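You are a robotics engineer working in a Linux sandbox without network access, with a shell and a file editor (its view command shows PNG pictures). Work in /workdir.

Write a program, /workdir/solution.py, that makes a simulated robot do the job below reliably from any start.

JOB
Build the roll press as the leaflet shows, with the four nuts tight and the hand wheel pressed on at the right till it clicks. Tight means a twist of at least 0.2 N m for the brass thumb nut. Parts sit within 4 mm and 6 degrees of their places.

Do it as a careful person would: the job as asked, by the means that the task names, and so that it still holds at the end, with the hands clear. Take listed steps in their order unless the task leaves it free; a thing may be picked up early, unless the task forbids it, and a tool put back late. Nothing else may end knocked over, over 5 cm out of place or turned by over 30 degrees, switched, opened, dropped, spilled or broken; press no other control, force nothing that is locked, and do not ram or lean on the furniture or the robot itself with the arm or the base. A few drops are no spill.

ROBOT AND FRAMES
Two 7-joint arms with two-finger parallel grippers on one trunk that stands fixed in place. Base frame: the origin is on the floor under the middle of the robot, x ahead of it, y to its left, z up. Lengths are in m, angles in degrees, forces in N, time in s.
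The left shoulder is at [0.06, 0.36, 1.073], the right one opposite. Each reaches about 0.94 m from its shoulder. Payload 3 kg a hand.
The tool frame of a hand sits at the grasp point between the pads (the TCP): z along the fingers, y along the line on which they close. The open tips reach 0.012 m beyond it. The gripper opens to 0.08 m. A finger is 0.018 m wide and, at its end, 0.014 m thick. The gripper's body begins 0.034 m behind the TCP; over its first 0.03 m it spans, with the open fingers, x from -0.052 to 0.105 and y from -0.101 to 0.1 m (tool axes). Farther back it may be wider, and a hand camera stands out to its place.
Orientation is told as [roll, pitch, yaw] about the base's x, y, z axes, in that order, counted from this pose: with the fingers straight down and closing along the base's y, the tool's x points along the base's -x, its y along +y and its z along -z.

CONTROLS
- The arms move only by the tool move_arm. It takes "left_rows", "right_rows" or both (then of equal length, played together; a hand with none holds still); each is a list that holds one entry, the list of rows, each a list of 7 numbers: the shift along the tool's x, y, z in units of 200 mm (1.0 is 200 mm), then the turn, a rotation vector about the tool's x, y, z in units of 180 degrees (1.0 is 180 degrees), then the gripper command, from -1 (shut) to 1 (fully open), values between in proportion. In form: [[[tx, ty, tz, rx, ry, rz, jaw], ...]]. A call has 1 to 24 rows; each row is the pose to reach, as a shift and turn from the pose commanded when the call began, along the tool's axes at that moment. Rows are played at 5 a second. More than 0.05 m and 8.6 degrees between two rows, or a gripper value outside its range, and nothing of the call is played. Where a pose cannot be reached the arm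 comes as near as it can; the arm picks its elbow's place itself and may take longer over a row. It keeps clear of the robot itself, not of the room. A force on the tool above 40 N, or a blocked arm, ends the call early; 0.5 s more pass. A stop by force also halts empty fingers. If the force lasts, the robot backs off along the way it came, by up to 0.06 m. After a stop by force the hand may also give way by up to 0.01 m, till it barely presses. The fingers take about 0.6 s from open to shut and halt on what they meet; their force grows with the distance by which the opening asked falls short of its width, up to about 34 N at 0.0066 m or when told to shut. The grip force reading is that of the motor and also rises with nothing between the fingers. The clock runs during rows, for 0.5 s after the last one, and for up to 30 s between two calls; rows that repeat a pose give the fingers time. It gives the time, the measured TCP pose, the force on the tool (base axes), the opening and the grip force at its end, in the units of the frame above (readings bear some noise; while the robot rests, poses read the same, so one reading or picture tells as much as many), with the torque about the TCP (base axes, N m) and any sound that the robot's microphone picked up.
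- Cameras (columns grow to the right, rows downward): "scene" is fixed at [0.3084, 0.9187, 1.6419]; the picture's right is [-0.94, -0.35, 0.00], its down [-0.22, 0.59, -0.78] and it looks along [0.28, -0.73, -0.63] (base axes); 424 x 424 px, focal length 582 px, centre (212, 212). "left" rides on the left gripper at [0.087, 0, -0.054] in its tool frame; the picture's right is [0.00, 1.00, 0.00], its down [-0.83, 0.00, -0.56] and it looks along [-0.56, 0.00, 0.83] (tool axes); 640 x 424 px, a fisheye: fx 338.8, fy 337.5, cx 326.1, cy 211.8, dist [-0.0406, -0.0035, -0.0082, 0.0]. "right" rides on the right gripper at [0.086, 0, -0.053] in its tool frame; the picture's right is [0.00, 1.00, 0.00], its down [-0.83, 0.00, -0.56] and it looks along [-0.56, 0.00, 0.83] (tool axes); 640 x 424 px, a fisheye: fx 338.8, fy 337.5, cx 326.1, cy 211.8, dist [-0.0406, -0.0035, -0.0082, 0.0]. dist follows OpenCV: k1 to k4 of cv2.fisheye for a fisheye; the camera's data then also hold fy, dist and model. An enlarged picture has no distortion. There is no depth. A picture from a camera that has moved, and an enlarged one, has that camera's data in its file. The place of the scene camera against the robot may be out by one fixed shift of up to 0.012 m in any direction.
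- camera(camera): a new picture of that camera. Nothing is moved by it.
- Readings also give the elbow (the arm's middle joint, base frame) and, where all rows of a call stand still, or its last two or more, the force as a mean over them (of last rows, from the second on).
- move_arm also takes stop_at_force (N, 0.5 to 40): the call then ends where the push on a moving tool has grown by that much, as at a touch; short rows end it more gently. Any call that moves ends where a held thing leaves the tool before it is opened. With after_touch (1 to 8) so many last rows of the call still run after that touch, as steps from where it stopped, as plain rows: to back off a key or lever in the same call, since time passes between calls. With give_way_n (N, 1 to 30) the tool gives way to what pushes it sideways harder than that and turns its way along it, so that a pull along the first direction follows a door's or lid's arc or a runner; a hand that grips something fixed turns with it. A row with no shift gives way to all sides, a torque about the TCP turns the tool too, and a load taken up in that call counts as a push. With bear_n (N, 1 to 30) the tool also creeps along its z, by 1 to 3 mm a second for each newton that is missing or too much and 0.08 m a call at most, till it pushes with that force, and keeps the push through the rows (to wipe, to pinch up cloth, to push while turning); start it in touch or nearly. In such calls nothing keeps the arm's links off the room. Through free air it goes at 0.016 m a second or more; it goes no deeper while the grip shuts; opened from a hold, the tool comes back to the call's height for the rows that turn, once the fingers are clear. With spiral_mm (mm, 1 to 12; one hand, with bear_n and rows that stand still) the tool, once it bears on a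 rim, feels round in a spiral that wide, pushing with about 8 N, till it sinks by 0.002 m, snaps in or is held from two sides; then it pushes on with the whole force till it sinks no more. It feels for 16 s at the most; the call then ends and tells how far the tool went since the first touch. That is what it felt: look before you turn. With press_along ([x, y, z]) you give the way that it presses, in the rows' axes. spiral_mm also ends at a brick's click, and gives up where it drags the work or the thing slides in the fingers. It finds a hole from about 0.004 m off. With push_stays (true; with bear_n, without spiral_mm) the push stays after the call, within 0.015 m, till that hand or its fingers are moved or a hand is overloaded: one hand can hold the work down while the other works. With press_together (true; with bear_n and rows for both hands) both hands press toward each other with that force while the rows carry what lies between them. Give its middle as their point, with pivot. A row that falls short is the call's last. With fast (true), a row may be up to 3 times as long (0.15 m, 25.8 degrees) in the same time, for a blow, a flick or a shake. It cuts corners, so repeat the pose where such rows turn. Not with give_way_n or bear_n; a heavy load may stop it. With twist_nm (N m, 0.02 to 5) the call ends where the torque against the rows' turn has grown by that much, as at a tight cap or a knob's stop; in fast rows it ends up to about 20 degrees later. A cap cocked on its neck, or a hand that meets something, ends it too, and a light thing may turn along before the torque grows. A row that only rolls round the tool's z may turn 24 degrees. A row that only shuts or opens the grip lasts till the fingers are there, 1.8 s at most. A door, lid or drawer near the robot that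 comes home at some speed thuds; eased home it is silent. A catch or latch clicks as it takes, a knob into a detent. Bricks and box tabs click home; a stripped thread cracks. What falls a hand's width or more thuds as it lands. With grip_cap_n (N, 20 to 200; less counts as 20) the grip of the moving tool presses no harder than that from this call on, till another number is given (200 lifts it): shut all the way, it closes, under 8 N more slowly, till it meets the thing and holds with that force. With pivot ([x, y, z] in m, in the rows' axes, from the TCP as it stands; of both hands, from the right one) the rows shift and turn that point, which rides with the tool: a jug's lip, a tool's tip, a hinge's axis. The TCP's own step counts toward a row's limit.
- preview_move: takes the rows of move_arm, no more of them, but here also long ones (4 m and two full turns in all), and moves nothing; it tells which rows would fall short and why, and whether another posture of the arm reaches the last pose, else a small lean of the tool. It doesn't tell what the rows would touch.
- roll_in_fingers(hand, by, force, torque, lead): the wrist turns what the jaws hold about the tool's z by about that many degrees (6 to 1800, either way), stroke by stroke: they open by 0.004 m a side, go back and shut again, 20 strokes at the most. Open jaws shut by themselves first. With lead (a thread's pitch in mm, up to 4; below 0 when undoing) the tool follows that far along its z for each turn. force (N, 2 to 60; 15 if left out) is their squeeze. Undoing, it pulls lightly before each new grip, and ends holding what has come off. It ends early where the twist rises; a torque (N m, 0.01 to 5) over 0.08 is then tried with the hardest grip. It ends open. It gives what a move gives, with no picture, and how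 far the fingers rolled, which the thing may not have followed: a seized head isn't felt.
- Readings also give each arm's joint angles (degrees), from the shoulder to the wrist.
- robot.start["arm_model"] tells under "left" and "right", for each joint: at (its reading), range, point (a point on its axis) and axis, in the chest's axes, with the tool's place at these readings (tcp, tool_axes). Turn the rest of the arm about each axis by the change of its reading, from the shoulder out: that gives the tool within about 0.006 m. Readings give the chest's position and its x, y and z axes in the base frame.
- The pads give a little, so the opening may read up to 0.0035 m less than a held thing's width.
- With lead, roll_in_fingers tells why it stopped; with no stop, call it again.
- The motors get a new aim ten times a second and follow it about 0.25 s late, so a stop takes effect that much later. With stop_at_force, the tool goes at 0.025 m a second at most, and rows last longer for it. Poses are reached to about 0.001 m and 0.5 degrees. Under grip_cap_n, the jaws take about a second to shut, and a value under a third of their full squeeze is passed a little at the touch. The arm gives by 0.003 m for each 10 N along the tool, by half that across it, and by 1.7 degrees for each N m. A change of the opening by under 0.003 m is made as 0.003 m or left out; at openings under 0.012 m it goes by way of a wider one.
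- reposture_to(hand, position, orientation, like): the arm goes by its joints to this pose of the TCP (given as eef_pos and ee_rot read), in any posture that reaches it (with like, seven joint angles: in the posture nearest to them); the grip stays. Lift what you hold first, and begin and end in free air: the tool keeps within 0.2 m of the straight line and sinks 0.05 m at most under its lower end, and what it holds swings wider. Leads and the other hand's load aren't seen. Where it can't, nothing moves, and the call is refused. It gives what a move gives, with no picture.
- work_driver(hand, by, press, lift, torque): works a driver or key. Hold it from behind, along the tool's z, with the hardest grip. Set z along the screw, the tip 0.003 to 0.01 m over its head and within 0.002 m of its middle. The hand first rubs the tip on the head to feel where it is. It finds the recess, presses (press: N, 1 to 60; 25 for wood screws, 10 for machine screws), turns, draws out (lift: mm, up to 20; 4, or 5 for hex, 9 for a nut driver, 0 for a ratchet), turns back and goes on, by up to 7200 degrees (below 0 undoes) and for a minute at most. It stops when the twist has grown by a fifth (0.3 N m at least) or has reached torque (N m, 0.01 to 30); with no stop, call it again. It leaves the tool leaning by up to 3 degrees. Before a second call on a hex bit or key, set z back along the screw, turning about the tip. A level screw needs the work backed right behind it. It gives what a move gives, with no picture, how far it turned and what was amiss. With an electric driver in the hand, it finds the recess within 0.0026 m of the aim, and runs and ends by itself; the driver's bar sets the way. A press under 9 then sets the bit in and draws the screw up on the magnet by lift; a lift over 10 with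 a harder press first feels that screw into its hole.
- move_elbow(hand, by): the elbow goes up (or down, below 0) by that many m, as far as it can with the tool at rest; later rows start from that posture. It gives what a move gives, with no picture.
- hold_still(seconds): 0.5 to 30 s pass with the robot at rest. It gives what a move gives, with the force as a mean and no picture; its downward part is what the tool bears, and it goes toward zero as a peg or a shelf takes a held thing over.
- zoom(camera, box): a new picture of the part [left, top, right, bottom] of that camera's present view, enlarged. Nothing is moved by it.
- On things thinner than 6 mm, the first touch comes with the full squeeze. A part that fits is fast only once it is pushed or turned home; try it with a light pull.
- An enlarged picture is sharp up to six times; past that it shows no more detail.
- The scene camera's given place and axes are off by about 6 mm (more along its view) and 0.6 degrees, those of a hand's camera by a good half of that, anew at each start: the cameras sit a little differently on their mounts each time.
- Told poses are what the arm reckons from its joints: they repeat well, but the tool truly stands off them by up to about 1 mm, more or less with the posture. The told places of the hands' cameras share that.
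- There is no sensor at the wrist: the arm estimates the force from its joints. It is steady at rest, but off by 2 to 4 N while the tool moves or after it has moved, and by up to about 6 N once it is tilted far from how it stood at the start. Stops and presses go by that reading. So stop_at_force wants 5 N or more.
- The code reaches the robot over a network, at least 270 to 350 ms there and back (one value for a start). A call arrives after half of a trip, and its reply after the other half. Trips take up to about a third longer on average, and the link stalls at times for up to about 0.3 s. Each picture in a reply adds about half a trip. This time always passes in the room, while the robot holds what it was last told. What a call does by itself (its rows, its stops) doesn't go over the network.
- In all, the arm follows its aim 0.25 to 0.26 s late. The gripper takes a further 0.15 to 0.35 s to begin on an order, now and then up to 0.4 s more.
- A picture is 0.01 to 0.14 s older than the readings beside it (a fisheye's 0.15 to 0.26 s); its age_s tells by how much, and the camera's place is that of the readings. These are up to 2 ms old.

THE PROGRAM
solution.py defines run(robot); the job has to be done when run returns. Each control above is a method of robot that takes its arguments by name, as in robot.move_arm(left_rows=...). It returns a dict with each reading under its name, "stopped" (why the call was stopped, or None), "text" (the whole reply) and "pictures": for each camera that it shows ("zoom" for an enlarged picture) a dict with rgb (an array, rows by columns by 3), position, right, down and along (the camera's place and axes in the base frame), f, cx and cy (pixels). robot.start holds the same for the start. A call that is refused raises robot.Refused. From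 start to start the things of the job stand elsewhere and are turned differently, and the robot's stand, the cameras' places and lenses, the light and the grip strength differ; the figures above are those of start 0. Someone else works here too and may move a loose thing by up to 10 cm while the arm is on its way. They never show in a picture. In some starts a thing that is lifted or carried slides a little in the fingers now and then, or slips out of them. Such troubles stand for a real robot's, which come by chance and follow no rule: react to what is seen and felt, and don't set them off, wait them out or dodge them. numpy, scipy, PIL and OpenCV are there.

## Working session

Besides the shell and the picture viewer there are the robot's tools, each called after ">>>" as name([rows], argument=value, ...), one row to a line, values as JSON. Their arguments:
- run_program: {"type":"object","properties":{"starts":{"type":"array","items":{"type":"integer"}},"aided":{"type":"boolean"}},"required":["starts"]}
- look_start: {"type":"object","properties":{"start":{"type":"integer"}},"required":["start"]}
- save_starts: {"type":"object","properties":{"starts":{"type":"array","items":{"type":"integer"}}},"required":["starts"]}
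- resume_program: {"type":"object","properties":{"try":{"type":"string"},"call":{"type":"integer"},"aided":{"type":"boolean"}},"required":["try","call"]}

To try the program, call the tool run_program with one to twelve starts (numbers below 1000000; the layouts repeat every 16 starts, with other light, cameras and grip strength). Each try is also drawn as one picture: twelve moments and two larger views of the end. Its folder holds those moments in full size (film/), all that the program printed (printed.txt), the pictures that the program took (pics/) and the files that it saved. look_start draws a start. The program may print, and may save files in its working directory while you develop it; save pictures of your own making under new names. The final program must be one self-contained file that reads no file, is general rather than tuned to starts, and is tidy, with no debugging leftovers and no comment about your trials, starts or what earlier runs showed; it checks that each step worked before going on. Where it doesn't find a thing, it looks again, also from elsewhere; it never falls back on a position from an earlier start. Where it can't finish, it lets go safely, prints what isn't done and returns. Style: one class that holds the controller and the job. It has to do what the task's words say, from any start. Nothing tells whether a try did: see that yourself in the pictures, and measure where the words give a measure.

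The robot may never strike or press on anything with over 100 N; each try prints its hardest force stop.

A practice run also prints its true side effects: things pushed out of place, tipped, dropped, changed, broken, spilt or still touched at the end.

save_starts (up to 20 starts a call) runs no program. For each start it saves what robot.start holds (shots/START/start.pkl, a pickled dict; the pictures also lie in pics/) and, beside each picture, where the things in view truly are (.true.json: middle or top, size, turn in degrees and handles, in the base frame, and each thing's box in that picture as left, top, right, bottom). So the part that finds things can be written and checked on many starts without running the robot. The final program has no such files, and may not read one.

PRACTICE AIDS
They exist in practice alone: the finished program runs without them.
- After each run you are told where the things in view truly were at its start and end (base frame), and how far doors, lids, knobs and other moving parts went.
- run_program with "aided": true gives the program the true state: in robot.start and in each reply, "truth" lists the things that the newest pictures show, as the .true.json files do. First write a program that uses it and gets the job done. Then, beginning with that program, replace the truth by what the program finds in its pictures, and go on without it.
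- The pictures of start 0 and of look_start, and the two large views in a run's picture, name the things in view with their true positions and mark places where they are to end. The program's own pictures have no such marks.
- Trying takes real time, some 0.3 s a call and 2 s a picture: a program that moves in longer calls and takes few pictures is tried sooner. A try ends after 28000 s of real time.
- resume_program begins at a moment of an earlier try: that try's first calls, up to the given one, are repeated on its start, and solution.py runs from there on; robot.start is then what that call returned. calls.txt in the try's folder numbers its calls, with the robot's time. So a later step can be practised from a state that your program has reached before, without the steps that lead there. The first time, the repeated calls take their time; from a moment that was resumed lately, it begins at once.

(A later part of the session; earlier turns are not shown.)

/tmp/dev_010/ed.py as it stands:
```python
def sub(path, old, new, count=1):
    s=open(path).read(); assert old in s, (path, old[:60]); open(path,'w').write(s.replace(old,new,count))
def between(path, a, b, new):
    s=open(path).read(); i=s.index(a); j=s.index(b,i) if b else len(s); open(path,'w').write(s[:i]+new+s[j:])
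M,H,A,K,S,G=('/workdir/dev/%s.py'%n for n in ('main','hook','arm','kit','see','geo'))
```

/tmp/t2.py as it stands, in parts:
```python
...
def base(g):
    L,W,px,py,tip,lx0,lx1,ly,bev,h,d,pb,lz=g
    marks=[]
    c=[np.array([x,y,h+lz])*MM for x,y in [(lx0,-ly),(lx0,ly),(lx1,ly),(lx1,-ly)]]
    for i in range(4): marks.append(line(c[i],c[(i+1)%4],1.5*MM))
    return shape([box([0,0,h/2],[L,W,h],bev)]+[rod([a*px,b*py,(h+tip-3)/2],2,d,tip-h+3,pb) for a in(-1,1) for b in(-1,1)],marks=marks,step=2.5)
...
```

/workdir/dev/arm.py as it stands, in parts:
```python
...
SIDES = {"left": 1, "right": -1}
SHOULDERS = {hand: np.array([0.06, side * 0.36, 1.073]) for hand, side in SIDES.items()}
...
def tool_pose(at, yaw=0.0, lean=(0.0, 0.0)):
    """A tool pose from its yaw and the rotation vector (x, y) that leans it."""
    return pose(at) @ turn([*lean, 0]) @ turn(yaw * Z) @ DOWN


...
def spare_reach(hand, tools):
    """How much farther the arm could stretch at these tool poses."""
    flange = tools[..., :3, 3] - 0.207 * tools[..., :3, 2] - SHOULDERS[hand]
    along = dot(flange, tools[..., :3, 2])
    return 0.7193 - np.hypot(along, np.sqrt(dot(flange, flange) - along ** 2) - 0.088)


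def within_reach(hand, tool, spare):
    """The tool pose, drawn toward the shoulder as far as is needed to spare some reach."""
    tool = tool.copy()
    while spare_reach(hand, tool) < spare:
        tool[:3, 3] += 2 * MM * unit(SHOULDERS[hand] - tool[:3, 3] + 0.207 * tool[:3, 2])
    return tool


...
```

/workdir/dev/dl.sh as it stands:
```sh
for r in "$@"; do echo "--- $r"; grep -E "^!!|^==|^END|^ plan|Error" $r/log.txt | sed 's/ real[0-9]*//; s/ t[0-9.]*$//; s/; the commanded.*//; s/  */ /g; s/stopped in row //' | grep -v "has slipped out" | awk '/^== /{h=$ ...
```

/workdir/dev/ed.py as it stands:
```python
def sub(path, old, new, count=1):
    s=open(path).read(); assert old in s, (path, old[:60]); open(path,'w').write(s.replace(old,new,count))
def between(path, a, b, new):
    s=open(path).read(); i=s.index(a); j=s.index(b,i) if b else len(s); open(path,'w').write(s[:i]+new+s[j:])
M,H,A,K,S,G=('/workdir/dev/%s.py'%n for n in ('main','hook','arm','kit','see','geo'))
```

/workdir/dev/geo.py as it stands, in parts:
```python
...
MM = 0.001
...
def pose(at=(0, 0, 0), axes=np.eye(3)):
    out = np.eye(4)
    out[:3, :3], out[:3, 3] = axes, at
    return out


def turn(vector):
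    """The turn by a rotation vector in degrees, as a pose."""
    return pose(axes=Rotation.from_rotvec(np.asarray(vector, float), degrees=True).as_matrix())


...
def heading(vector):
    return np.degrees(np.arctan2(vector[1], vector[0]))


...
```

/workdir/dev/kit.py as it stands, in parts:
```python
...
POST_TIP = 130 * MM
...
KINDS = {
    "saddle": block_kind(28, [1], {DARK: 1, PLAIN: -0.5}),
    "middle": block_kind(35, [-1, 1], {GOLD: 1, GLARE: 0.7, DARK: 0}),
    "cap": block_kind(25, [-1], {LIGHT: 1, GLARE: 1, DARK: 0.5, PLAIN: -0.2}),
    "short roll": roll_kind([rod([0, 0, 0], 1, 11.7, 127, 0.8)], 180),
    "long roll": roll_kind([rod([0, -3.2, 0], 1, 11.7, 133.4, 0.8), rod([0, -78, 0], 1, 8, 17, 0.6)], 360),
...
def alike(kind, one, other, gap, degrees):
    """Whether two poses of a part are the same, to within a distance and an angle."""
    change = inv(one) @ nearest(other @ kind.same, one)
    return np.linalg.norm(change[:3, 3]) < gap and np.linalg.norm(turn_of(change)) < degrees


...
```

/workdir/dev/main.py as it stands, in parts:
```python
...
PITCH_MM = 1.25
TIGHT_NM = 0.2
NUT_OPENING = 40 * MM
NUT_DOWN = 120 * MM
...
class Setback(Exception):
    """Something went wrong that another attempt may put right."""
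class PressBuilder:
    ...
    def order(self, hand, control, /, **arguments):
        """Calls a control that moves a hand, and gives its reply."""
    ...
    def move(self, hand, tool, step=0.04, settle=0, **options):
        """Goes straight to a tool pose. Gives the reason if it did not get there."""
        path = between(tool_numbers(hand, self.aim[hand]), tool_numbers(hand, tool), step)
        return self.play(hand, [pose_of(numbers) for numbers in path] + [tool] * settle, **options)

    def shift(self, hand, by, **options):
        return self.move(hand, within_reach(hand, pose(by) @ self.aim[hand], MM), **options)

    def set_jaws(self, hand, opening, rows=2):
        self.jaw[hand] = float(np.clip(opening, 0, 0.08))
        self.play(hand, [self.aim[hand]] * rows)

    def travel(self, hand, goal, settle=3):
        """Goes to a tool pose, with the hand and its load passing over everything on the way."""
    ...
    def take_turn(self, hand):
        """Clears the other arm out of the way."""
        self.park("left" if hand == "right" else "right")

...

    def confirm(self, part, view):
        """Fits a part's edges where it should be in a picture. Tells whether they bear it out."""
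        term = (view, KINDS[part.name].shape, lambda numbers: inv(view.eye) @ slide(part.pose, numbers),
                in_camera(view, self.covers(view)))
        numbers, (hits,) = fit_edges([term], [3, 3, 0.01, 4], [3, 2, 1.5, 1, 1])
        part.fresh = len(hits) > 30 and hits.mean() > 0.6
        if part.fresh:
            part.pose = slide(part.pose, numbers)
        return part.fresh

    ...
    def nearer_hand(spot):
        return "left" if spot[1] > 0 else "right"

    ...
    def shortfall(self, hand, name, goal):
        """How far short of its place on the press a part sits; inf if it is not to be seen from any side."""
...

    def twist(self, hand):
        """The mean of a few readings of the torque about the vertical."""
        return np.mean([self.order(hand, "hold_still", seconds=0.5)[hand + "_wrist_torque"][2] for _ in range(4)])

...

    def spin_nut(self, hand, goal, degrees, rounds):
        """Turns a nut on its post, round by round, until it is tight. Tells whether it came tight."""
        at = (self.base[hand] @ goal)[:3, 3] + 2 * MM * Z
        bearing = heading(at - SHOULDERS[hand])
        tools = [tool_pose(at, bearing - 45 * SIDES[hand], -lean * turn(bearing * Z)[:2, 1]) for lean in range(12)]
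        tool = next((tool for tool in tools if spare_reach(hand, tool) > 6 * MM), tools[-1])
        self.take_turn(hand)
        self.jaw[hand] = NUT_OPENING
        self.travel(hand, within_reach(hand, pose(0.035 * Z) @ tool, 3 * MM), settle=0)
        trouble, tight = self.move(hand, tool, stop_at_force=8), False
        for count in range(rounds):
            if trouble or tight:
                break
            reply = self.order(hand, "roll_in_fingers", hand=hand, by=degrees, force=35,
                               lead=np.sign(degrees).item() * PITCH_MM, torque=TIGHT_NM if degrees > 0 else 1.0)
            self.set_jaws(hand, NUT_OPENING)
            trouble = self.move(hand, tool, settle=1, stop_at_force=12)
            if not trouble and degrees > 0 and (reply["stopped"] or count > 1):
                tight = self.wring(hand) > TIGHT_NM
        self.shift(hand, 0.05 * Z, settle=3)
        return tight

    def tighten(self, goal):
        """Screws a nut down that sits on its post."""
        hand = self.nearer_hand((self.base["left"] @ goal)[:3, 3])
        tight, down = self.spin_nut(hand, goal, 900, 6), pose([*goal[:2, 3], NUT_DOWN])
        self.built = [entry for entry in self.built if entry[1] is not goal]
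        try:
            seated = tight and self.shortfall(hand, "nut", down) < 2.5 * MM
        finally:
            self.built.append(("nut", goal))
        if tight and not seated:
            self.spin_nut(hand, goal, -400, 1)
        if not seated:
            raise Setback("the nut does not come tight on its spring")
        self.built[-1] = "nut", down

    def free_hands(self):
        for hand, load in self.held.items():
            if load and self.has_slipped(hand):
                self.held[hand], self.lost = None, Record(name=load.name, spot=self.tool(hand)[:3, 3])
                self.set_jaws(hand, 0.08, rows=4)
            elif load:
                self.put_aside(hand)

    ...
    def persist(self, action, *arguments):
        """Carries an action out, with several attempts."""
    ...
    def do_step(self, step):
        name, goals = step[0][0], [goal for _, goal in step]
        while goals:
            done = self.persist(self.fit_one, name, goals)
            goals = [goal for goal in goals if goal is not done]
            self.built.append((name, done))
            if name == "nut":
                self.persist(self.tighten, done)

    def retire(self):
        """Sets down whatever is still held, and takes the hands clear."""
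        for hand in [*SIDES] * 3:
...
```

```bash
cd /workdir; cut -c1-260 runs/011_start4/log.txt | head -70; grep -h -A12 "fingers rolled" runs/013_start24/log.txt | grep -E "rolled" | cut -c1-20,150-330 | head -20
```

```text
(0.908, 24.0, [0.9, 0.916])
roll 761.4 [ 807.2 -150.8  911.5] -90.1 T -0.14 w 0.0399 0.1 1050.0 7   (0.904, 50.0, [0.896, 0.912])
roll 824.8 [ 807.1 -150.5  910.7] -90.7 T -0.05 w 0.0396 0.1 900.0 6   (0.901, -135.0, [0.893, 0.909])
roll 861.5 [ 806.9 -150.3  910.2] 98.6 T -0.1 w 0.0388 0.1 209.0 4  the twist at the wrist rose to the torque asked for (0.9, -2.0, [0.892, 0.908])
t: 861.5
left_eef_pos: [0.5989, 0.7004, 1.0201]
left_ee_rot: [-0.3, 0.0, 20.0]
left_contact_force: [0.6, -0.9, -0.5]
left_mean force: [0.59, -0.85, -0.41]
left_wrist_torque: [0.21, -0.14, -0.14]
left_grip_width: 0.0359
left_grasp_force: 0.1
left_joint angles: [-3.4, 20.9, -32.5, 101.9, 13.0, 61.0, -20.5]
left_elbow: [0.2351, 0.415, 1.344]
right_eef_pos: [0.8069, -0.1503, 0.9102]
right_ee_rot: [-0.2, 0.2, 98.6]
right_contact_force: [1.5, 0.4, 2.2]
right_mean force: [1.37, 0.41, 2.06]
right_wrist_torque: [-0.11, 0.33, -0.1]
right_grip_width: 0.0388
right_grasp_force: 0.1
right_joint angles: [6.0, 54.3, 16.5, 60.4, -14.8, 66.9, -76.9]
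right_elbow: [0.3588, -0.3051, 1.1928]
chest position: [-0.0001, 0.0001, 1.0729]
chest axes: [[1.0, 0.0, 0.0], [0.0, 1.0, 0.0], [0.0, 0.0, 1.0]]
fingers rolled: 209.0
strokes: 4
stopped: the twist at the wrist rose to the torque asked for
shut 864.2 [ 806.9 -150.3  910.3] 98.8 T -0.02 w 0.0246 43.0     (0.9, -2.0, [0.892, 0.908])
twist 0.15 865.8 [ 806.9 -150.3  910.3] 98.7 T -0.19 w 0.0246 42.8    stopped in row 2 (right hand): the torque grew by the amount asked; the commanded pose is  (0.9, -3.0, [0.892, 0.908])
shut 870.7 [ 806.9 -150.2  910.3] 99.0 T -0.06 w 0.0246 43.1     (0.9, -3.0, [0.892, 0.908])
twist 0.2 872.4 [ 806.9 -150.3  910.3] 98.4 T -0.17 w 0.0246 43.2    stopped in row 2 (right hand): the torque grew by the amount asked; the commanded pose is  (0.9, -4.0, [0.892, 0.908])
shut 877.1 [ 806.9 -150.3  910.2] 98.7 T 0.02 w 0.0246 43.0     (0.9, -4.0, [0.892, 0.908])
twist 0.25 878.8 [ 806.9 -150.3  910.2] 98.1 T -0.05 w 0.0246 42.9    stopped in row 2 (right hand): the torque grew by the amount asked; the commanded pose is  (0.9, -5.0, [0.892, 0.908])
shut 883.2 [ 806.9 -150.3  910.3] 98.4 T 0.04 w 0.0245 43.4     (0.9, -5.0, [0.892, 0.908])
twist 0.3 884.9 [ 806.9 -150.3  910.3] 97.7 T -0.11 w 0.0246 42.5    stopped in row 2 (right hand): the torque grew by the amount asked; the commanded pose is  (0.9, -5.0, [0.892, 0.908])
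shut 889.6 [ 806.9 -150.3  910.3] 97.9 T -0.03 w 0.0245 43.0     (0.9, -5.0, [0.892, 0.908])
twist 0.4 892.0 [ 806.9 -150.1  910.3] 93.8 T -0.01 w 0.0247 42.6    stopped in row 4 (right hand): the torque grew by the amount asked; the commanded pose is  (0.9, -7.0, [0.892, 0.908])
shut 896.8 [ 806.9 -150.2  910.3] 94.2 T 0.07 w 0.0246 42.8     (0.9, -7.0, [0.892, 0.908])
twist 0.5 901.9 [ 806.9 -150.3  910.3] 64.5 T 0.3 w 0.0246 42.7     (0.9, -8.0, [0.892, 0.908])
shut 906.4 [ 806.9 -150.3  910.3] 63.9 T -0.09 w 0.0246 43.2     (0.9, -8.0, [0.892, 0.908])
twist 0.6 911.9 [ 807.  -150.3  910.3] 34.6 T 0.29 w 0.0245 43.0     (0.9, -9.0, [0.892, 0.908])
t: 911.9
left_eef_pos: [0.5989, 0.7004, 1.0201]
left_ee_rot: [-0.3, 0.0, 20.0]
left_contact_force: [0.8, -0.6, -0.5]
left_wrist_torque: [0.17, -0.15, -0.13]
left_grip_width: 0.0359
left_grasp_force: 0.1
left_joint angles: [-3.4, 20.8, -32.5, 101.9, 13.0, 61.0, -20.5]
left_elbow: [0.2351, 0.415, 1.344]
right_eef_pos: [0.807, -0.1503, 0.9103]
right_ee_rot: [0.0, -0.1, 34.6]
right_contact_force: [1.1, 0.6, 0.1]
right_wrist_torque: [-0.19, 0.4, 0.29]
right_grip_width: 0.0245
right_grasp_force: 43.0
right_joint angles: [11.8, 53.4, 6.5, 60.4, -5.7, 66.4, -16.6]
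right_elbow: [0.3539, -0.2891, 1.1948]
right joints allow a turn about the tool's z of: [140.0, -200.0]
chest position: [-0.0001, 0.0001, 1.0729]
chest axes: [[1.0, 0.0, 0.0], [0.0, 1.0, 0.0], [0.0, 0.0, 1.0]]
  #278 t705.2 l spins': 7}
  #281 t771.4 l spins': 7}
  #284 t811.6 l spinasked for {'fingers rolled': 369.0, 'strokes': 5}
  #298 t846.4 l spine torque asked for {'fingers rolled': 0.0, 'strokes': 2}
  #312 t882.0 l spinrque asked for {'fingers rolled': 0.0, 'strokes': 2}
  #326 t917.3 l spine torque asked for {'fingers rolled': 0.0, 'strokes': 2}
  #343 t958.9 l spinhe torque asked for {'fingers rolled': 2.0, 'strokes': 2}
  #357 t992.9 l spine torque asked for {'fingers rolled': 1.0, 'strokes': 2}
  #371 t1027.8 l spie torque asked for {'fingers rolled': 1.0, 'strokes': 2}
  #385 t1064.2 l spie torque asked for {'fingers rolled': 1.0, 'strokes': 2}
  #399 t1099.7 l spie torque asked for {'fingers rolled': 2.0, 'strokes': 2}
  #413 t1134.8 l spie torque asked for {'fingers rolled': 2.0, 'strokes': 2}
  #430 t1177.0 l spihe torque asked for {'fingers rolled': 2.0, 'strokes': 2}
  #444 t1212.3 l spihe torque asked for {'fingers rolled': 1.0, 'strokes': 2}
  #458 t1247.2 l spithe torque asked for {'fingers rolled': 1.0, 'strokes': 2}
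  #472 t1283.5 l spithe torque asked for {'fingers rolled': 1.0, 'strokes': 2}
  #486 t1318.4 l spihe torque asked for {'fingers rolled': 1.0, 'strokes': 2}
  #500 t1353.8 l spihe torque asked for {'fingers rolled': 1.0, 'strokes': 2}
  #517 t1396.3 l spie torque asked for {'fingers rolled': 2.0, 'strokes': 2}
  #531 t1430.4 l spihe torque asked for {'fingers rolled': 1.0, 'strokes': 2}
```

```bash
cd /workdir; cat runs/013_*/log.txt | grep "fingers rolled" | sed 's/.*q\[[^]]*\]//; s/{.*//' | sort | uniq -c; grep -c heard runs/013_*/log.txt | tr '\n' ' '; grep -h heard runs/013_*/log.txt | sed "s/.*'heard'//" | cut -c1-60 | sort | uniq -c;  awk '/== tighten/{n++} n==1' runs/013_start16/log.txt | head -12 | cut -c1-330 | sed 's/q\[[^]]*\]//'; bash dev/dl.sh runs/013_* | grep -v "come tight" | cut -c1-220
```

```text
     48   
    505  the twist at the wrist rose to the torque asked for 
runs/013_start16/log.txt:2 runs/013_start18/log.txt:1 runs/013_start23/log.txt:0 runs/013_start24/log.txt:0 runs/013_start25/log.txt:0 runs/013_start26/log.txt:1 runs/013_start28/log.txt:3 runs/013_start29/log.txt:1 runs/013_start30/log.txt:1 runs/013_start31/log.txt:2       2 : 'snap'}
      9 : 'thud'}
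== tighten #287 t649.2 real1197
  #288 t651.2 r travel<spin_nut 807.4 -152.6 946.1 60 -0 0 e[ 0.24 -0.29 -0.22] 0.5 F[-1.2  0.4  0.8] w38.9   
  #289 t653.4 r spin_nut<tighten 807.0 -152.2 911.2 61 -0 0 e[-0.16  0.11 -0.12] 0.1 F[-0.2 -0.2  1. ] w38.9   
  #290 t715.4 r spin_nut<tighten 807.2 -151.8 908.4 60 -0 1  F[-0.5  0.7  0.1] w39.7   {'fingers rolled': 900.0, 'strokes': 7}
  #291 t716.7 r set_jaws<spin_nut 807.3 -151.8 908.5 60 -0 1 e[0.1 0.  0.1] 0.0 F[-0.5  0.7  0.1] w39.7   
  #292 t717.9 r spin_nut<tighten 807.2 -152.0 911.1 60 -0 0 e[ 0.04  0.31 -0.22] 0.2 F[ 0.1  0.6 -0.5] w39.7   
  #293 t779.9 r spin_nut<tighten 807.4 -151.6 908.4 60 -1 1  F[-0.3  0.  -1. ] w38.8   {'fingers rolled': 900.0, 'strokes': 7}
  #294 t781.1 r set_jaws<spin_nut 807.4 -151.6 908.4 60 -1 1 e[0. 0. 0.] 0.0 F[-0.3  0.1 -1. ] w38.8   
  #295 t782.4 r spin_nut<tighten 806.8 -152.5 911.9 60 0 0 e[-0.36 -0.19  0.58] 0.3 F[-1.1 -0.4 -0.9] w38.8   
  #296 t819.2 r spin_nut<tighten 807.3 -152.0 910.9 98 0 0  F[-0.9  0.   1.5] w38.7  the twist at the wrist rose to the torque asked for {'fingers rolled': 359.0, 'strokes': 5}
  #297 t820.5 r set_jaws<spin_nut 807.3 -152.0 910.8 98 0 0 e[ 0.   0.  -0.1] 0.0 F[-0.9 -0.1  1.5] w38.7   
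  #298 t822.7 r spin_nut<tighten 807.3 -152.5 911.3 60 0 0 e[ 0.14 -0.19 -0.02] 0.2 F[-0.8 -0.7  0.6] w38.7   
--- runs/013_start16
== cap #142  plan[0.7s] cap right c15 w20 pick 652.7 -13.4 758.0 -11 0 -0 -> press 780.1 -152.3 908.3 -0 0 -0
!! setback: 5 (right hand): the held thing left the tool
!! about[9s] cap [671.31 -31.64 751.74] tip 0 s0.75 []
 plan[0.5s] cap right c17 w20 pick 671.3 -31.6 756.2 -8 0 -0 -> press 780.1 -152.3 908.3 180 0 -0
== tighten #287  plan[0.5s] nut right c6 w26 pick 688.6 -385.0 755.5 45 0 -0 -> press 807.2 -152.3 915.8 60 0 -0
END
--- runs/013_start18
== tighten #277  plan[0.5s] nut right c6 w26 pick 742.1 -426.3 754.4 45 0 -0 -> press 808.4 -152.6 914.9 60 0 -0
END
--- runs/013_start23
== tighten #257  plan[0.6s] nut left c3 w26 pick 685.6 -13.2 754.4 -60 0 -0 -> press 806.4 148.2 914.1 -60 0 -0
== tighten #528  plan[0.4s] nut left c3 w26 pick 603.1 -21.8 754.4 -75 0 -0 -> press 752.2 148.3 914.1 -60 0 -0
== tighten #754  plan[0.3s] nut left c4 w26 pick 592.3 -114.1 754.4 -90 0 -0 -> press 752.3 252.3 914.1 -60 0 -0
END
--- runs/013_start24
== middle #119  plan[5.8s] middle left c114 w20 pick 734.0 -18.6 770.7 2 0 -10 -> press 780.2 46.4 920.9 -0 -0 -10
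!! setback: 1 (left hand): the force on the tool changed by as much as was asked
== middle #128  plan[6.6s] middle left c113 w20 pick 732.8 -18.5 770.7 -178 0 -10 -> press 780.2 46.4 920.9 -180 -0 -10
== tighten #275  plan[0.6s] nut left c6 w26 pick 639.3 -35.1 755.2 -75 0 -0 -> press 807.8 150.3 915.4 -60 0 -0
END
--- runs/013_start25
== cap #131  plan[0.5s] cap left c15 w20 pick 676.4 447.9 756.8 -20 0 -0 -> press 779.8 50.7 906.8 -0 0 -0
!! setback: 11 (left hand): the held thing left the tool
!! about[10s] cap [742.9 177.57 750.9 ] tip 0 s0.72 []
 plan[0.4s] cap left c18 w20 pick 742.9 177.6 755.4 -14 -0 0 -> press 779.8 50.7 906.8 -180 0 -0
== tighten #280  plan[0.6s] nut left c6 w26 pick 682.6 17.0 754.3 -15 0 -0 -> press 752.7 50.8 914.3 -75 0 -0
== tighten #726  plan[0.4s] nut right c9 w26 pick 646.2 -231.5 754.3 15 0 -0 -> press 752.0 -51.8 914.4 75 0 -0
== tighten #1126  plan[0.2s] nut right c20 w26 pick 648.8 -416.9 757.3 45 -7 7 -> press 806.2 -51.7 917.4 165 -3 -10
== tighten #1352  plan[0.2s] nut right c32 w26 pick 645.6 -311.2 757.3 75 24 -6 -> press 806.0 52.3 917.4 45 18 -18
END
--- runs/013_start26
== cap #180  plan[0.2s] cap left c28 w20 pick 848.2 179.8 756.6 -26 -7 -14 -> press 780.0 -52.7 906.9 0 0 -15
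!! setback: 5 (left hand): the held thing left the tool
!! about[10s] cap [844.61 173.9 750.53] tip 0 s0.77 []
 plan[4.8s] cap left c68 w20 pick 844.6 173.9 755.0 -25 -4 -9 -> TABLE 640.0 170.0 756.6 -120 -9 5
== tighten #315  plan[0.6s] nut left c6 w26 pick 578.4 -64.2 754.1 -75 0 -0 -> press 752.8 51.3 914.4 -75 0 -0
END
--- runs/013_start28
== saddle #35  plan[1.4s] saddle left c28 w20 pick 673.8 449.6 759.8 -116 0 -0 -> press 780.8 150.9 910.2 -0 0 -0
!! setback: 4 (left hand): the held thing left the tool
!! about[10s] saddle [694.06 436.55 752.31] tip 0 s0.75 []
 plan[0.7s] saddle left c29 w20 pick 694.1 436.6 758.3 -118 -0 -0 -> press 780.8 150.9 910.2 -180 0 -0
== tighten #279  plan[0.7s] nut left c5 w26 pick 635.9 96.3 754.3 -60 0 -0 -> press 807.9 150.9 914.7 -60 0 -0
== tighten #376  plan[0.5s] nut left c3 w26 pick 657.6 -77.1 754.3 -90 0 -0 -> press 753.7 150.9 914.7 -60 0 -0
== tighten #596  plan[0.2s] nut right c32 w26 pick 617.9 -272.9 757.3 90 20 0 -> press 806.2 46.8 916.9 30 10 -17
== wheel #1085  plan[0.2s] wheel right c44 w51 pick 651.5 170.3 764.8 60 13 -7 -> press 779.1 3.8 841.9 -78 75 -5
!! setback: 5 (right hand): the held thing left the tool
== wheel #1098  plan[0.2s] wheel right c44 w51 pick 654.7 203.5 764.8 165 -10 -39 -> press 779.1 3.8 841.9 90 50 0
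END
--- runs/013_start29
== tighten #256  plan[0.6s] nut left c4 w26 pick 614.9 10.9 754.1 -30 0 -0 -> press 753.5 52.9 913.8 -75 0 -0
== tighten #368  plan[0.4s] nut right c5 w26 pick 738.1 -228.8 754.1 15 0 -0 -> press 753.9 -51.6 914.4 75 0 -0
== tighten #506  plan[0.2s] nut right c20 w26 pick 630.7 -370.3 757.1 45 -7 7 -> press 808.1 -51.5 917.4 180 0 -10
END
--- runs/013_start30
== nut #243  plan[0.5s] nut right c4 w26 pick 710.3 -249.7 754.4 45 0 -0 -> press 807.6 -151.6 914.6 60 0 -0
!! setback: 5 (right hand): the held thing left the tool
== tighten #279  plan[0.5s] nut right c4 w26 pick 695.5 -530.9 754.4 15 0 -0 -> press 753.5 -47.6 914.6 90 0 -0
== tighten #396  plan[0.4s] nut right c3 w26 pick 722.0 -239.1 754.4 30 0 -0 -> press 753.4 -151.6 914.6 90 0 -0
END
--- runs/013_start31
== saddle #35  plan[1.1s] saddle left c32 w20 pick 812.3 290.1 760.7 -161 0 -0 -> press 780.5 52.8 910.0 -0 0 -0
!! setback: the grip is not on the part
!! about[10s] saddle [858.51 219.97 752.15] tip 0 s0.75 []
 plan[45.4s] saddle left c105 w20 pick 841.0 217.0 758.3 9 -2 -6 -> TABLE 642.0 17.7 760.9 -90 -6 0
== spring #265  plan[0.5s] spring right c49 w18 pick 855.4 -119.9 758.7 75 24 -6 -> press 807.9 -52.1 909.4 -0 -0 -25
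!! setback: the spring does not go on
== tighten #340  plan[0.5s] nut right c4 w26 pick 708.4 -257.6 755.2 30 0 -0 -> press 753.7 -52.0 915.9 75 0 -0
== tighten #465  plan[0.4s] nut right c18 w26 pick 765.8 -291.0 758.2 45 7 -7 -> press 807.9 -52.1 918.9 60 9 -5
== tighten #575  plan[0.4s] nut right c20 w26 pick 656.7 -273.3 758.2 45 -7 7 -> press 753.9 52.0 918.9 180 -0 -10
== nut #890  plan[0.1s] nut left c27 w26 pick 653.0 -219.1 758.2 -60 -17 -10 -> press 807.6 52.8 917.5 -60 -17 -10
!! setback: 1 (left hand): the held thing left the tool
== tighten #918  plan[0.2s] nut left c31 w26 pick 660.3 -218.9 758.2 -45 -14 -14 -> press 807.6 52.8 917.5 -30 -10 -17
== wheel #1391  plan[0.2s] wheel right c44 w51 pick 687.5 183.7 765.7 45 14 -14 -> press 780.6 -95.0 843.9 -80 70 -7
END
```

```bash
cd /workdir; cp solution.py /tmp/sol_013.py; sed -n 289,291p runs/013_start16/calls.txt | cut -c1-150; cat > solution.py <<'E'
import numpy as np
def run(robot):
    hand = "right"; out = open("log.txt", "w")
    def log(*a): print(*a, file=out, flush=True)
    def nut():
        r = robot.camera(camera=hand)
        c = [t for t in r["truth"] if "nut" in t["name"] and abs(t["centre"][0] - 0.807) < 0.01 and abs(t["centre"][1] + 0.152) < 0.01]
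        return c and (c[0]["centre"][2], c[0]["yaw"])
    def show(tag, r, see=True):
        log(tag, "z", round(r[hand + "_eef_pos"][2] * 1000, 1), "yaw", round(r[hand + "_ee_rot"][2], 1), "T", r[hand + "_wrist_torque"][2], "G", r[hand + "_grasp_force"],
            r.get("fingers rolled", ""), r.get("strokes", ""), r.get("heard", ""), (r["stopped"] or "")[:60], nut() if see else "")
    def rows(turns, jaw, **kw):
        return robot.move_arm(**{hand + "_rows": [[[0, 0, 0, 0, 0, a / 180, jaw] for a in turns]]}, **kw)
    def wring(t, step=3, n=12):
        a = rows([0] * 4, -1)
        r = rows([step * k for k in range(1, n + 1)], -1, twist_nm=t)
        b = rows([0] * 4, 0)
        show(f"twist {t} step {step} T0 {a[hand + '_wrist_torque'][2]} T2 {b[hand + '_wrist_torque'][2]} went {a[hand + '_ee_rot'][2] - r[hand + '_ee_rot'][2]:.1f}", r)
        back = r[hand + '_ee_rot'][2] - a[hand + '_ee_rot'][2]
        rows([back * k / 6 for k in range(1, 7)], 0)
    def roll(by, t, force=35):
        r = robot.roll_in_fingers(hand=hand, by=by, lead=1.25, torque=t, force=force); show(f"roll {by} {t}", r); rows([0] * 2, 0); return r
    log(nut())
    for t in (0.1, 0.15, 0.2, 0.25, 0.8, 0.8): wring(t)
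    for k in range(4):
        if roll(900, 0.1)["stopped"]: break
    for t in (0.15, 0.2, 0.25, 0.3, 0.35, 0.5, 1.0): roll(90, t)
    for t in (0.15, 0.2, 0.25, 0.3, 0.35, 0.8, 0.8): wring(t)
    wring(0.8, 1); wring(0.8, 7); wring(0.8, 7)
    for t in (0.15, 0.2, 0.25, 0.3, 0.8): wring(t, -2)
    for t in (0.3, 0.3): roll(90, t)
E
```

```text
289 653.4 s move_arm
290 715.4 s roll_in_fingers
291 716.7 s move_arm
```

>>> resume_program(try="013_start16", call=289, aided=true)

```text
start 16: the program ran to its end; ended at 1141 s after 142 calls; force stops 0; side effects: none; picture: runs/014_start16/film.png
truly, at the start (base frame, m): black saddle block middle [0.58, -0.038, 0.754], turned -174.0 degrees; black saddle block middle [0.789, 0.352, 0.754], turned 97.0 degrees; bronze middle block middle [0.886, 0.109, 0.757], turned -166.0 degrees; bronze middle block middle [0.657, 0.246, 0.757], turned -48.0 degrees; silver cap block middle [0.751, 0.082, 0.752], turned -76.0 degrees; silver cap block middle [0.652, -0.013, 0.752], turned -101.0 degrees; short steel roll middle [0.892, -0.384, 0.763], turned -179.0 degrees; long drive roll middle [0.826, -0.396, 0.763], turned -179.0 degrees; red die spring middle [0.701, -0.257, 0.752], turned -123.0 degrees; red die spring middle [0.748, -0.549, 0.752], turned -86.0 degrees; red die spring middle [0.627, -0.428, 0.752], turned -12.0 degrees; red die spring middle [0.618, -0.199, 0.752], turned -87.0 degrees; brass thumb nut middle [0.623, -0.251, 0.748], turned -16.0 degrees; brass thumb nut middle [0.687, -0.384, 0.748], turned 25.0 degrees; brass thumb nut middle [0.584, -0.334, 0.748], turned 56.0 degrees; brass thumb nut middle [0.66, -0.487, 0.748], turned 118.0 degrees
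truly, at the end (base frame, m): black saddle block middle [0.78, -0.152, 0.794], turned 90.0 degrees; black saddle block middle [0.78, -0.049, 0.794], turned -90.0 degrees; bronze middle block middle [0.78, -0.151, 0.825], turned -90.0 degrees; bronze middle block middle [0.78, -0.049, 0.825], turned 90.0 degrees; silver cap block middle [0.78, -0.048, 0.855], turned -90.0 degrees; silver cap block middle [0.78, -0.152, 0.855], turned 90.0 degrees; short steel roll middle [0.78, -0.1, 0.807], turned 180.0 degrees; long drive roll middle [0.78, -0.111, 0.842], turned 180.0 degrees; red die spring middle [0.752, -0.152, 0.88], turned -123.0 degrees; red die spring middle [0.806, -0.152, 0.88], turned -11.0 degrees; red die spring middle [0.806, -0.049, 0.88], turned 111.0 degrees; red die spring middle [0.753, -0.049, 0.88], turned -89.0 degrees; brass thumb nut middle [0.623, -0.251, 0.748], turned -16.0 degrees; brass thumb nut middle [0.807, -0.152, 0.9], turned 9.0 degrees; brass thumb nut middle [0.584, -0.334, 0.748], turned 56.0 degrees; brass thumb nut middle [0.66, -0.487, 0.748], turned 118.0 degrees
```

```bash
cd /workdir; cat runs/014_start16/log.txt
```

```text
(0.908, 41.0)
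twist 0.1 step 3 T0 -0.05 T2 -0.03 went 3.8 z 910.7 yaw 56.8 T -0.01 G 29.3    stopped in row 3 (right hand): the torque grew by the amount (0.908, 38.0)
twist 0.15 step 3 T0 -0.13 T2 -0.06 went 10.8 z 910.9 yaw 50.0 T -0.05 G 29.3    stopped in row 5 (right hand): the torque grew by the amount (0.908, 27.0)
twist 0.2 step 3 T0 -0.08 T2 -0.16 went 36.2 z 911.0 yaw 24.6 T -0.08 G 28.9     (0.908, -9.0)
twist 0.25 step 3 T0 -0.09 T2 -0.1 went 35.9 z 910.9 yaw 25.0 T -0.1 G 29.2     (0.908, -46.0)
twist 0.8 step 3 T0 -0.07 T2 -0.09 went 36.0 z 910.9 yaw 24.9 T -0.1 G 29.0     (0.908, -82.0)
twist 0.8 step 3 T0 0.02 T2 0.01 went 36.1 z 910.9 yaw 24.7 T -0.06 G 29.1     (0.907, -118.0)
roll 900 0.1 z 908.5 yaw 59.9 T -0.04 G 0.0 900.0 7   (0.904, 63.0)
roll 900 0.1 z 905.4 yaw 59.2 T -0.06 G 0.1 900.0 7   (0.901, -115.0)
roll 900 0.1 z 903.8 yaw 80.1 T 0.03 G 0.0 205.0 4  the twist at the wrist rose to the torque asked for (0.9, 35.0)
roll 90 0.15 z 903.8 yaw 75.9 T 0.01 G 0.1 2.0 2  the twist at the wrist rose to the torque asked for (0.9, 30.0)
roll 90 0.2 z 904.0 yaw 71.9 T -0.16 G 0.0 2.0 2  the twist at the wrist rose to the torque asked for (0.9, 27.0)
roll 90 0.25 z 904.1 yaw 67.5 T -0.15 G 0.0 2.0 2  the twist at the wrist rose to the torque asked for (0.9, 23.0)
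roll 90 0.3 z 904.0 yaw 63.2 T -0.01 G 0.0 2.0 2  the twist at the wrist rose to the torque asked for (0.9, 18.0)
roll 90 0.35 z 903.9 yaw 58.2 T -0.01 G 0.0 2.0 2  the twist at the wrist rose to the torque asked for (0.9, 15.0)
roll 90 0.5 z 904.0 yaw -31.9 T -0.03 G 0.1 90.0 2   (0.9, 13.0)
roll 90 1.0 z 904.1 yaw -61.9 T -0.08 G 0.0 90.0 2   (0.9, 13.0)
twist 0.15 step 3 T0 -0.06 T2 -0.08 went 0.4 z 904.2 yaw -62.3 T -0.28 G 29.4    stopped in row 2 (right hand): the torque grew by the amount (0.9, 13.0)
twist 0.2 step 3 T0 -0.18 T2 -0.04 went 0.9 z 904.2 yaw -62.6 T -0.2 G 28.9    stopped in row 2 (right hand): the torque grew by the amount (0.9, 13.0)
twist 0.25 step 3 T0 -0.05 T2 0.02 went 1.7 z 904.1 yaw -63.2 T 0.05 G 28.6    stopped in row 3 (right hand): the torque grew by the amount (0.9, 13.0)
twist 0.3 step 3 T0 -0.01 T2 -0.03 went 5.9 z 904.0 yaw -67.6 T -0.07 G 29.2    stopped in row 3 (right hand): the torque grew by the amount (0.9, 12.0)
twist 0.35 step 3 T0 -0.07 T2 0.09 went 2.7 z 903.9 yaw -64.3 T 0.13 G 28.1    stopped in row 3 (right hand): the torque grew by the amount (0.9, 12.0)
twist 0.8 step 3 T0 -0.17 T2 0.02 went 35.0 z 904.0 yaw -96.7 T 0.35 G 29.0     (0.9, 11.0)
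twist 0.8 step 3 T0 -0.18 T2 -0.11 went 35.6 z 904.4 yaw -98.0 T 0.25 G 28.5     (0.9, 10.0)
twist 0.8 step 1 T0 -0.15 T2 -0.07 went 11.7 z 904.1 yaw -74.5 T 0.22 G 28.3     (0.9, 8.0)
twist 0.8 step 7 T0 -0.01 T2 0.0 went 62.8 z 904.7 yaw -126.3 T -0.03 G 29.2     (0.9, 8.0)
twist 0.8 step 7 T0 -0.18 T2 0.02 went 62.7 z 904.0 yaw -125.9 T 0.02 G 29.4     (0.9, 8.0)
twist 0.15 step -2 T0 -0.21 T2 -0.07 went -0.5 z 904.1 yaw -62.8 T -0.13 G 28.7    stopped in row 3 (right hand): the torque grew by the amount (0.9, 8.0)
twist 0.2 step -2 T0 -0.22 T2 -0.05 went -1.8 z 904.1 yaw -61.7 T -0.18 G 29.0    stopped in row 3 (right hand): the torque grew by the amount (0.9, 9.0)
twist 0.25 step -2 T0 -0.09 T2 -0.09 went -2.2 z 904.0 yaw -61.2 T -0.15 G 29.5    stopped in row 3 (right hand): the torque grew by the amount (0.9, 9.0)
twist 0.3 step -2 T0 -0.09 T2 0.04 went -0.4 z 904.0 yaw -63.2 T 0.15 G 28.6    stopped in row 2 (right hand): the torque grew by the amount (0.9, 9.0)
twist 0.8 step -2 T0 -0.02 T2 -0.12 went -24.1 z 904.0 yaw -39.8 T -0.06 G 29.0     (0.9, 11.0)
roll 90 0.3 z 903.9 yaw -65.8 T 0.02 G 0.0 2.0 2  the twist at the wrist rose to the torque asked for (0.9, 10.0)
roll 90 0.3 z 903.4 yaw -69.5 T -0.05 G 0.0 45.0 4  the twist at the wrist rose to the torque asked for (0.9, 9.0)
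```

```bash
cd /workdir; python3 - <<'E'
exec(open('dev/ed.py').read())
between(M,'    def twist(self, hand)','    def free_hands','''    def spin_nut(self, hand, goal, degrees, rounds):
        """Turns a nut on its post, round by round, until it resists with the full twist. Tells whether it does."""
        at = (self.base[hand] @ goal)[:3, 3]
        bearing = heading(at - SHOULDERS[hand])
        at[2] = self.base[hand][2, 3] + POST_TIP
        tools = [tool_pose(at, bearing - 45 * SIDES[hand], -lean * turn(bearing * Z)[:2, 1]) for lean in range(12)]
        tool = next((tool for tool in tools if spare_reach(hand, tool) > 6 * MM), tools[-1])
        self.take_turn(hand)
        self.jaw[hand] = NUT_OPENING
        self.travel(hand, within_reach(hand, pose(0.035 * Z) @ tool, 3 * MM), settle=0)
        tight = False
        for _ in range(rounds):
            if tight or self.move(hand, tool, settle=1, stop_at_force=10):
                break
            reply = self.order(hand, "roll_in_fingers", hand=hand, by=degrees, force=35, torque=TWIST_NM,
                               lead=PITCH_MM if degrees > 0 else -PITCH_MM)
            tight = "torque asked for" in str(reply["stopped"])
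            self.set_jaws(hand, NUT_OPENING)
        self.shift(hand, 0.05 * Z, settle=3)
        return tight

    def tighten(self, goal):
        """Screws down the nut that was put on at a goal."""
        hand = self.nearer_hand((self.base["left"] @ goal)[:3, 3])
        tight, down = self.spin_nut(hand, goal, 900, 5), pose([*goal[:2, 3], NUT_DOWN])
        self.built = [(name, frame) for name, frame in self.built if not alike(KINDS["nut"], frame, goal, 0.01, 5)]
        try:
            seated = tight and self.shortfall(hand, "nut", down) < 2.5 * MM
        finally:
            self.built.append(("nut", goal))
        if tight and not seated:
            self.spin_nut(hand, goal, -400, 1)
        if not seated:
            raise Setback("the nut does not come tight on its spring")
        self.built[-1] = "nut", down

''')
sub(M,'TIGHT_NM = 0.2\n','TWIST_NM = 0.3\n')
sub(M,'''        self.built.append((name, done))
            if name == "nut":
                self.persist(self.tighten, done)
''','''        self.built.append((name, done))
            if name == "nut":
                self.persist(self.tighten, done)
        for goal in [goal for name, goal in step if name == "nut"]:
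            self.persist(self.tighten, goal)
''')
between(H,'    def wring','    def confirm','')
E
grep -n "def do_step" -A14 dev/main.py; grep -h "shortfall\|seen nut" runs/013_start{28,31}/log.txt | cut -c1-100 | head -30
```

```text
779:    def do_step(self, step):
780-        name, goals = step[0][0], [goal for _, goal in step]
781-        while goals:
782-            done = self.persist(self.fit_one, name, goals)
783-            goals = [goal for goal in goals if goal is not done]
784-            self.built.append((name, done))
785-            if name == "nut":
786-                self.persist(self.tighten, done)
787-        for goal in [goal for name, goal in step if name == "nut"]:
788-            self.persist(self.tighten, goal)
789-
790-    def retire(self):
791-        """Sets down whatever is still held, and takes the hands clear."""
792-        for hand in [*SIDES] * 3:
793-            with contextlib.suppress(Setback):
  #70 pic 26 shortfall
  #86 pic 29 shortfall
  #102 pic 32 shortfall
  #117 pic 35 shortfall
  #135 pic 38 shortfall
  #151 pic 41 shortfall
  #168 pic 44 shortfall
  #182 pic 47 shortfall
  #216 pic 55 shortfall
  #230 pic 58 shortfall
  #245 pic 61 shortfall
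  #259 pic 64 shortfall
  #279 pic 68 shortfall
  seen nut 0.98 -0.6
  #362 pic 69 shortfall
  seen nut 1.0 -0.1
  #376 pic 72 shortfall
  seen nut 1.0 -0.6
  #529 pic 73 shortfall
  seen nut 0.99 -0.6
  #543 pic 76 shortfall
  seen nut 0.99 -0.7
  #581 pic 77 shortfall
  seen nut 0.99 -0.7
  #596 pic 80 shortfall
  seen nut 0.98 -0.8
  #1085 pic 81 shortfall
  seen nut 0.99 -0.7
  #1115 pic 86 shortfall
  #104 pic 34 shortfall
```

```bash
cd /workdir; python3 - <<'E'
exec(open('dev/ed.py').read())
sub(M,'''by=degrees, force=35, torque=TWIST_NM,
                               lead=PITCH_MM if degrees > 0 else -PITCH_MM)''','''by=degrees, force=35,
                               **({"lead": PITCH_MM, "torque": TWIST_NM} if degrees > 0 else {"lead": -PITCH_MM}))''')
E
cat dev/lg.py; python3 dev/lg.py runs/013_start31 265 300 . -q | cut -c1-200
```

```text
import sys,re
# lg.py run a b [pattern]: compact log lines of calls a..b
run,a,b=sys.argv[1],int(sys.argv[2]),int(sys.argv[3]); pat=sys.argv[4] if len(sys.argv)>4 else ''
n=0
for l in open(f'/workdir/runs/{run}/log.txt'):
    m=re.search(r'#(\d+)',l)
    if m: n=int(m.group(1))
    if a<=n<=b and re.search(pat,l) and ' pic ' not in l:
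        l=re.sub(r' t\d+\.\d','',l); l=re.sub(r'<\w+','',l); l=re.sub(r' q\[[^]]*\]','',l) if '-q' not in sys.argv else l
        l=re.sub(r'stopped in row (\d+) \(\w+ hand\): the force on the tool.*',r'STOP\1',l); l=re.sub(r'\[ +','[',l)
        l=re.sub(r'(\d\.\d)\d',r'\1',l) if 'hold' not in l and 'saw' not in l and 'seen' not in l else l
        print(re.sub(r' +',' ',l).strip()[:230])Traceback (most recent call last):
  File "/workdir/dev/lg.py", line 5, in <module>
    for l in open(f'/workdir/runs/{run}/log.txt'):
             ~~~~^^^^^^^^^^^^^^^^^^^^^^^^^^^^^^^^
FileNotFoundError: [Errno 2] No such file or directory: '/workdir/runs/runs/013_start31/log.txt'
```

```bash
cd /workdir; python3 dev/lg.py runs/013_start31 35 48 . -q | cut -c1-220;  python3 dev/lg.py runs/013_start24 119 130 . -q | cut -c1-220
```

```text
Traceback (most recent call last):
  File "/workdir/dev/lg.py", line 5, in <module>
    for l in open(f'/workdir/runs/{run}/log.txt'):
             ~~~~^^^^^^^^^^^^^^^^^^^^^^^^^^^^^^^^
FileNotFoundError: [Errno 2] No such file or directory: '/workdir/runs/runs/013_start31/log.txt'
Traceback (most recent call last):
  File "/workdir/dev/lg.py", line 5, in <module>
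    for l in open(f'/workdir/runs/{run}/log.txt'):
             ~~~~^^^^^^^^^^^^^^^^^^^^^^^^^^^^^^^^
FileNotFoundError: [Errno 2] No such file or directory: '/workdir/runs/runs/013_start24/log.txt'
```

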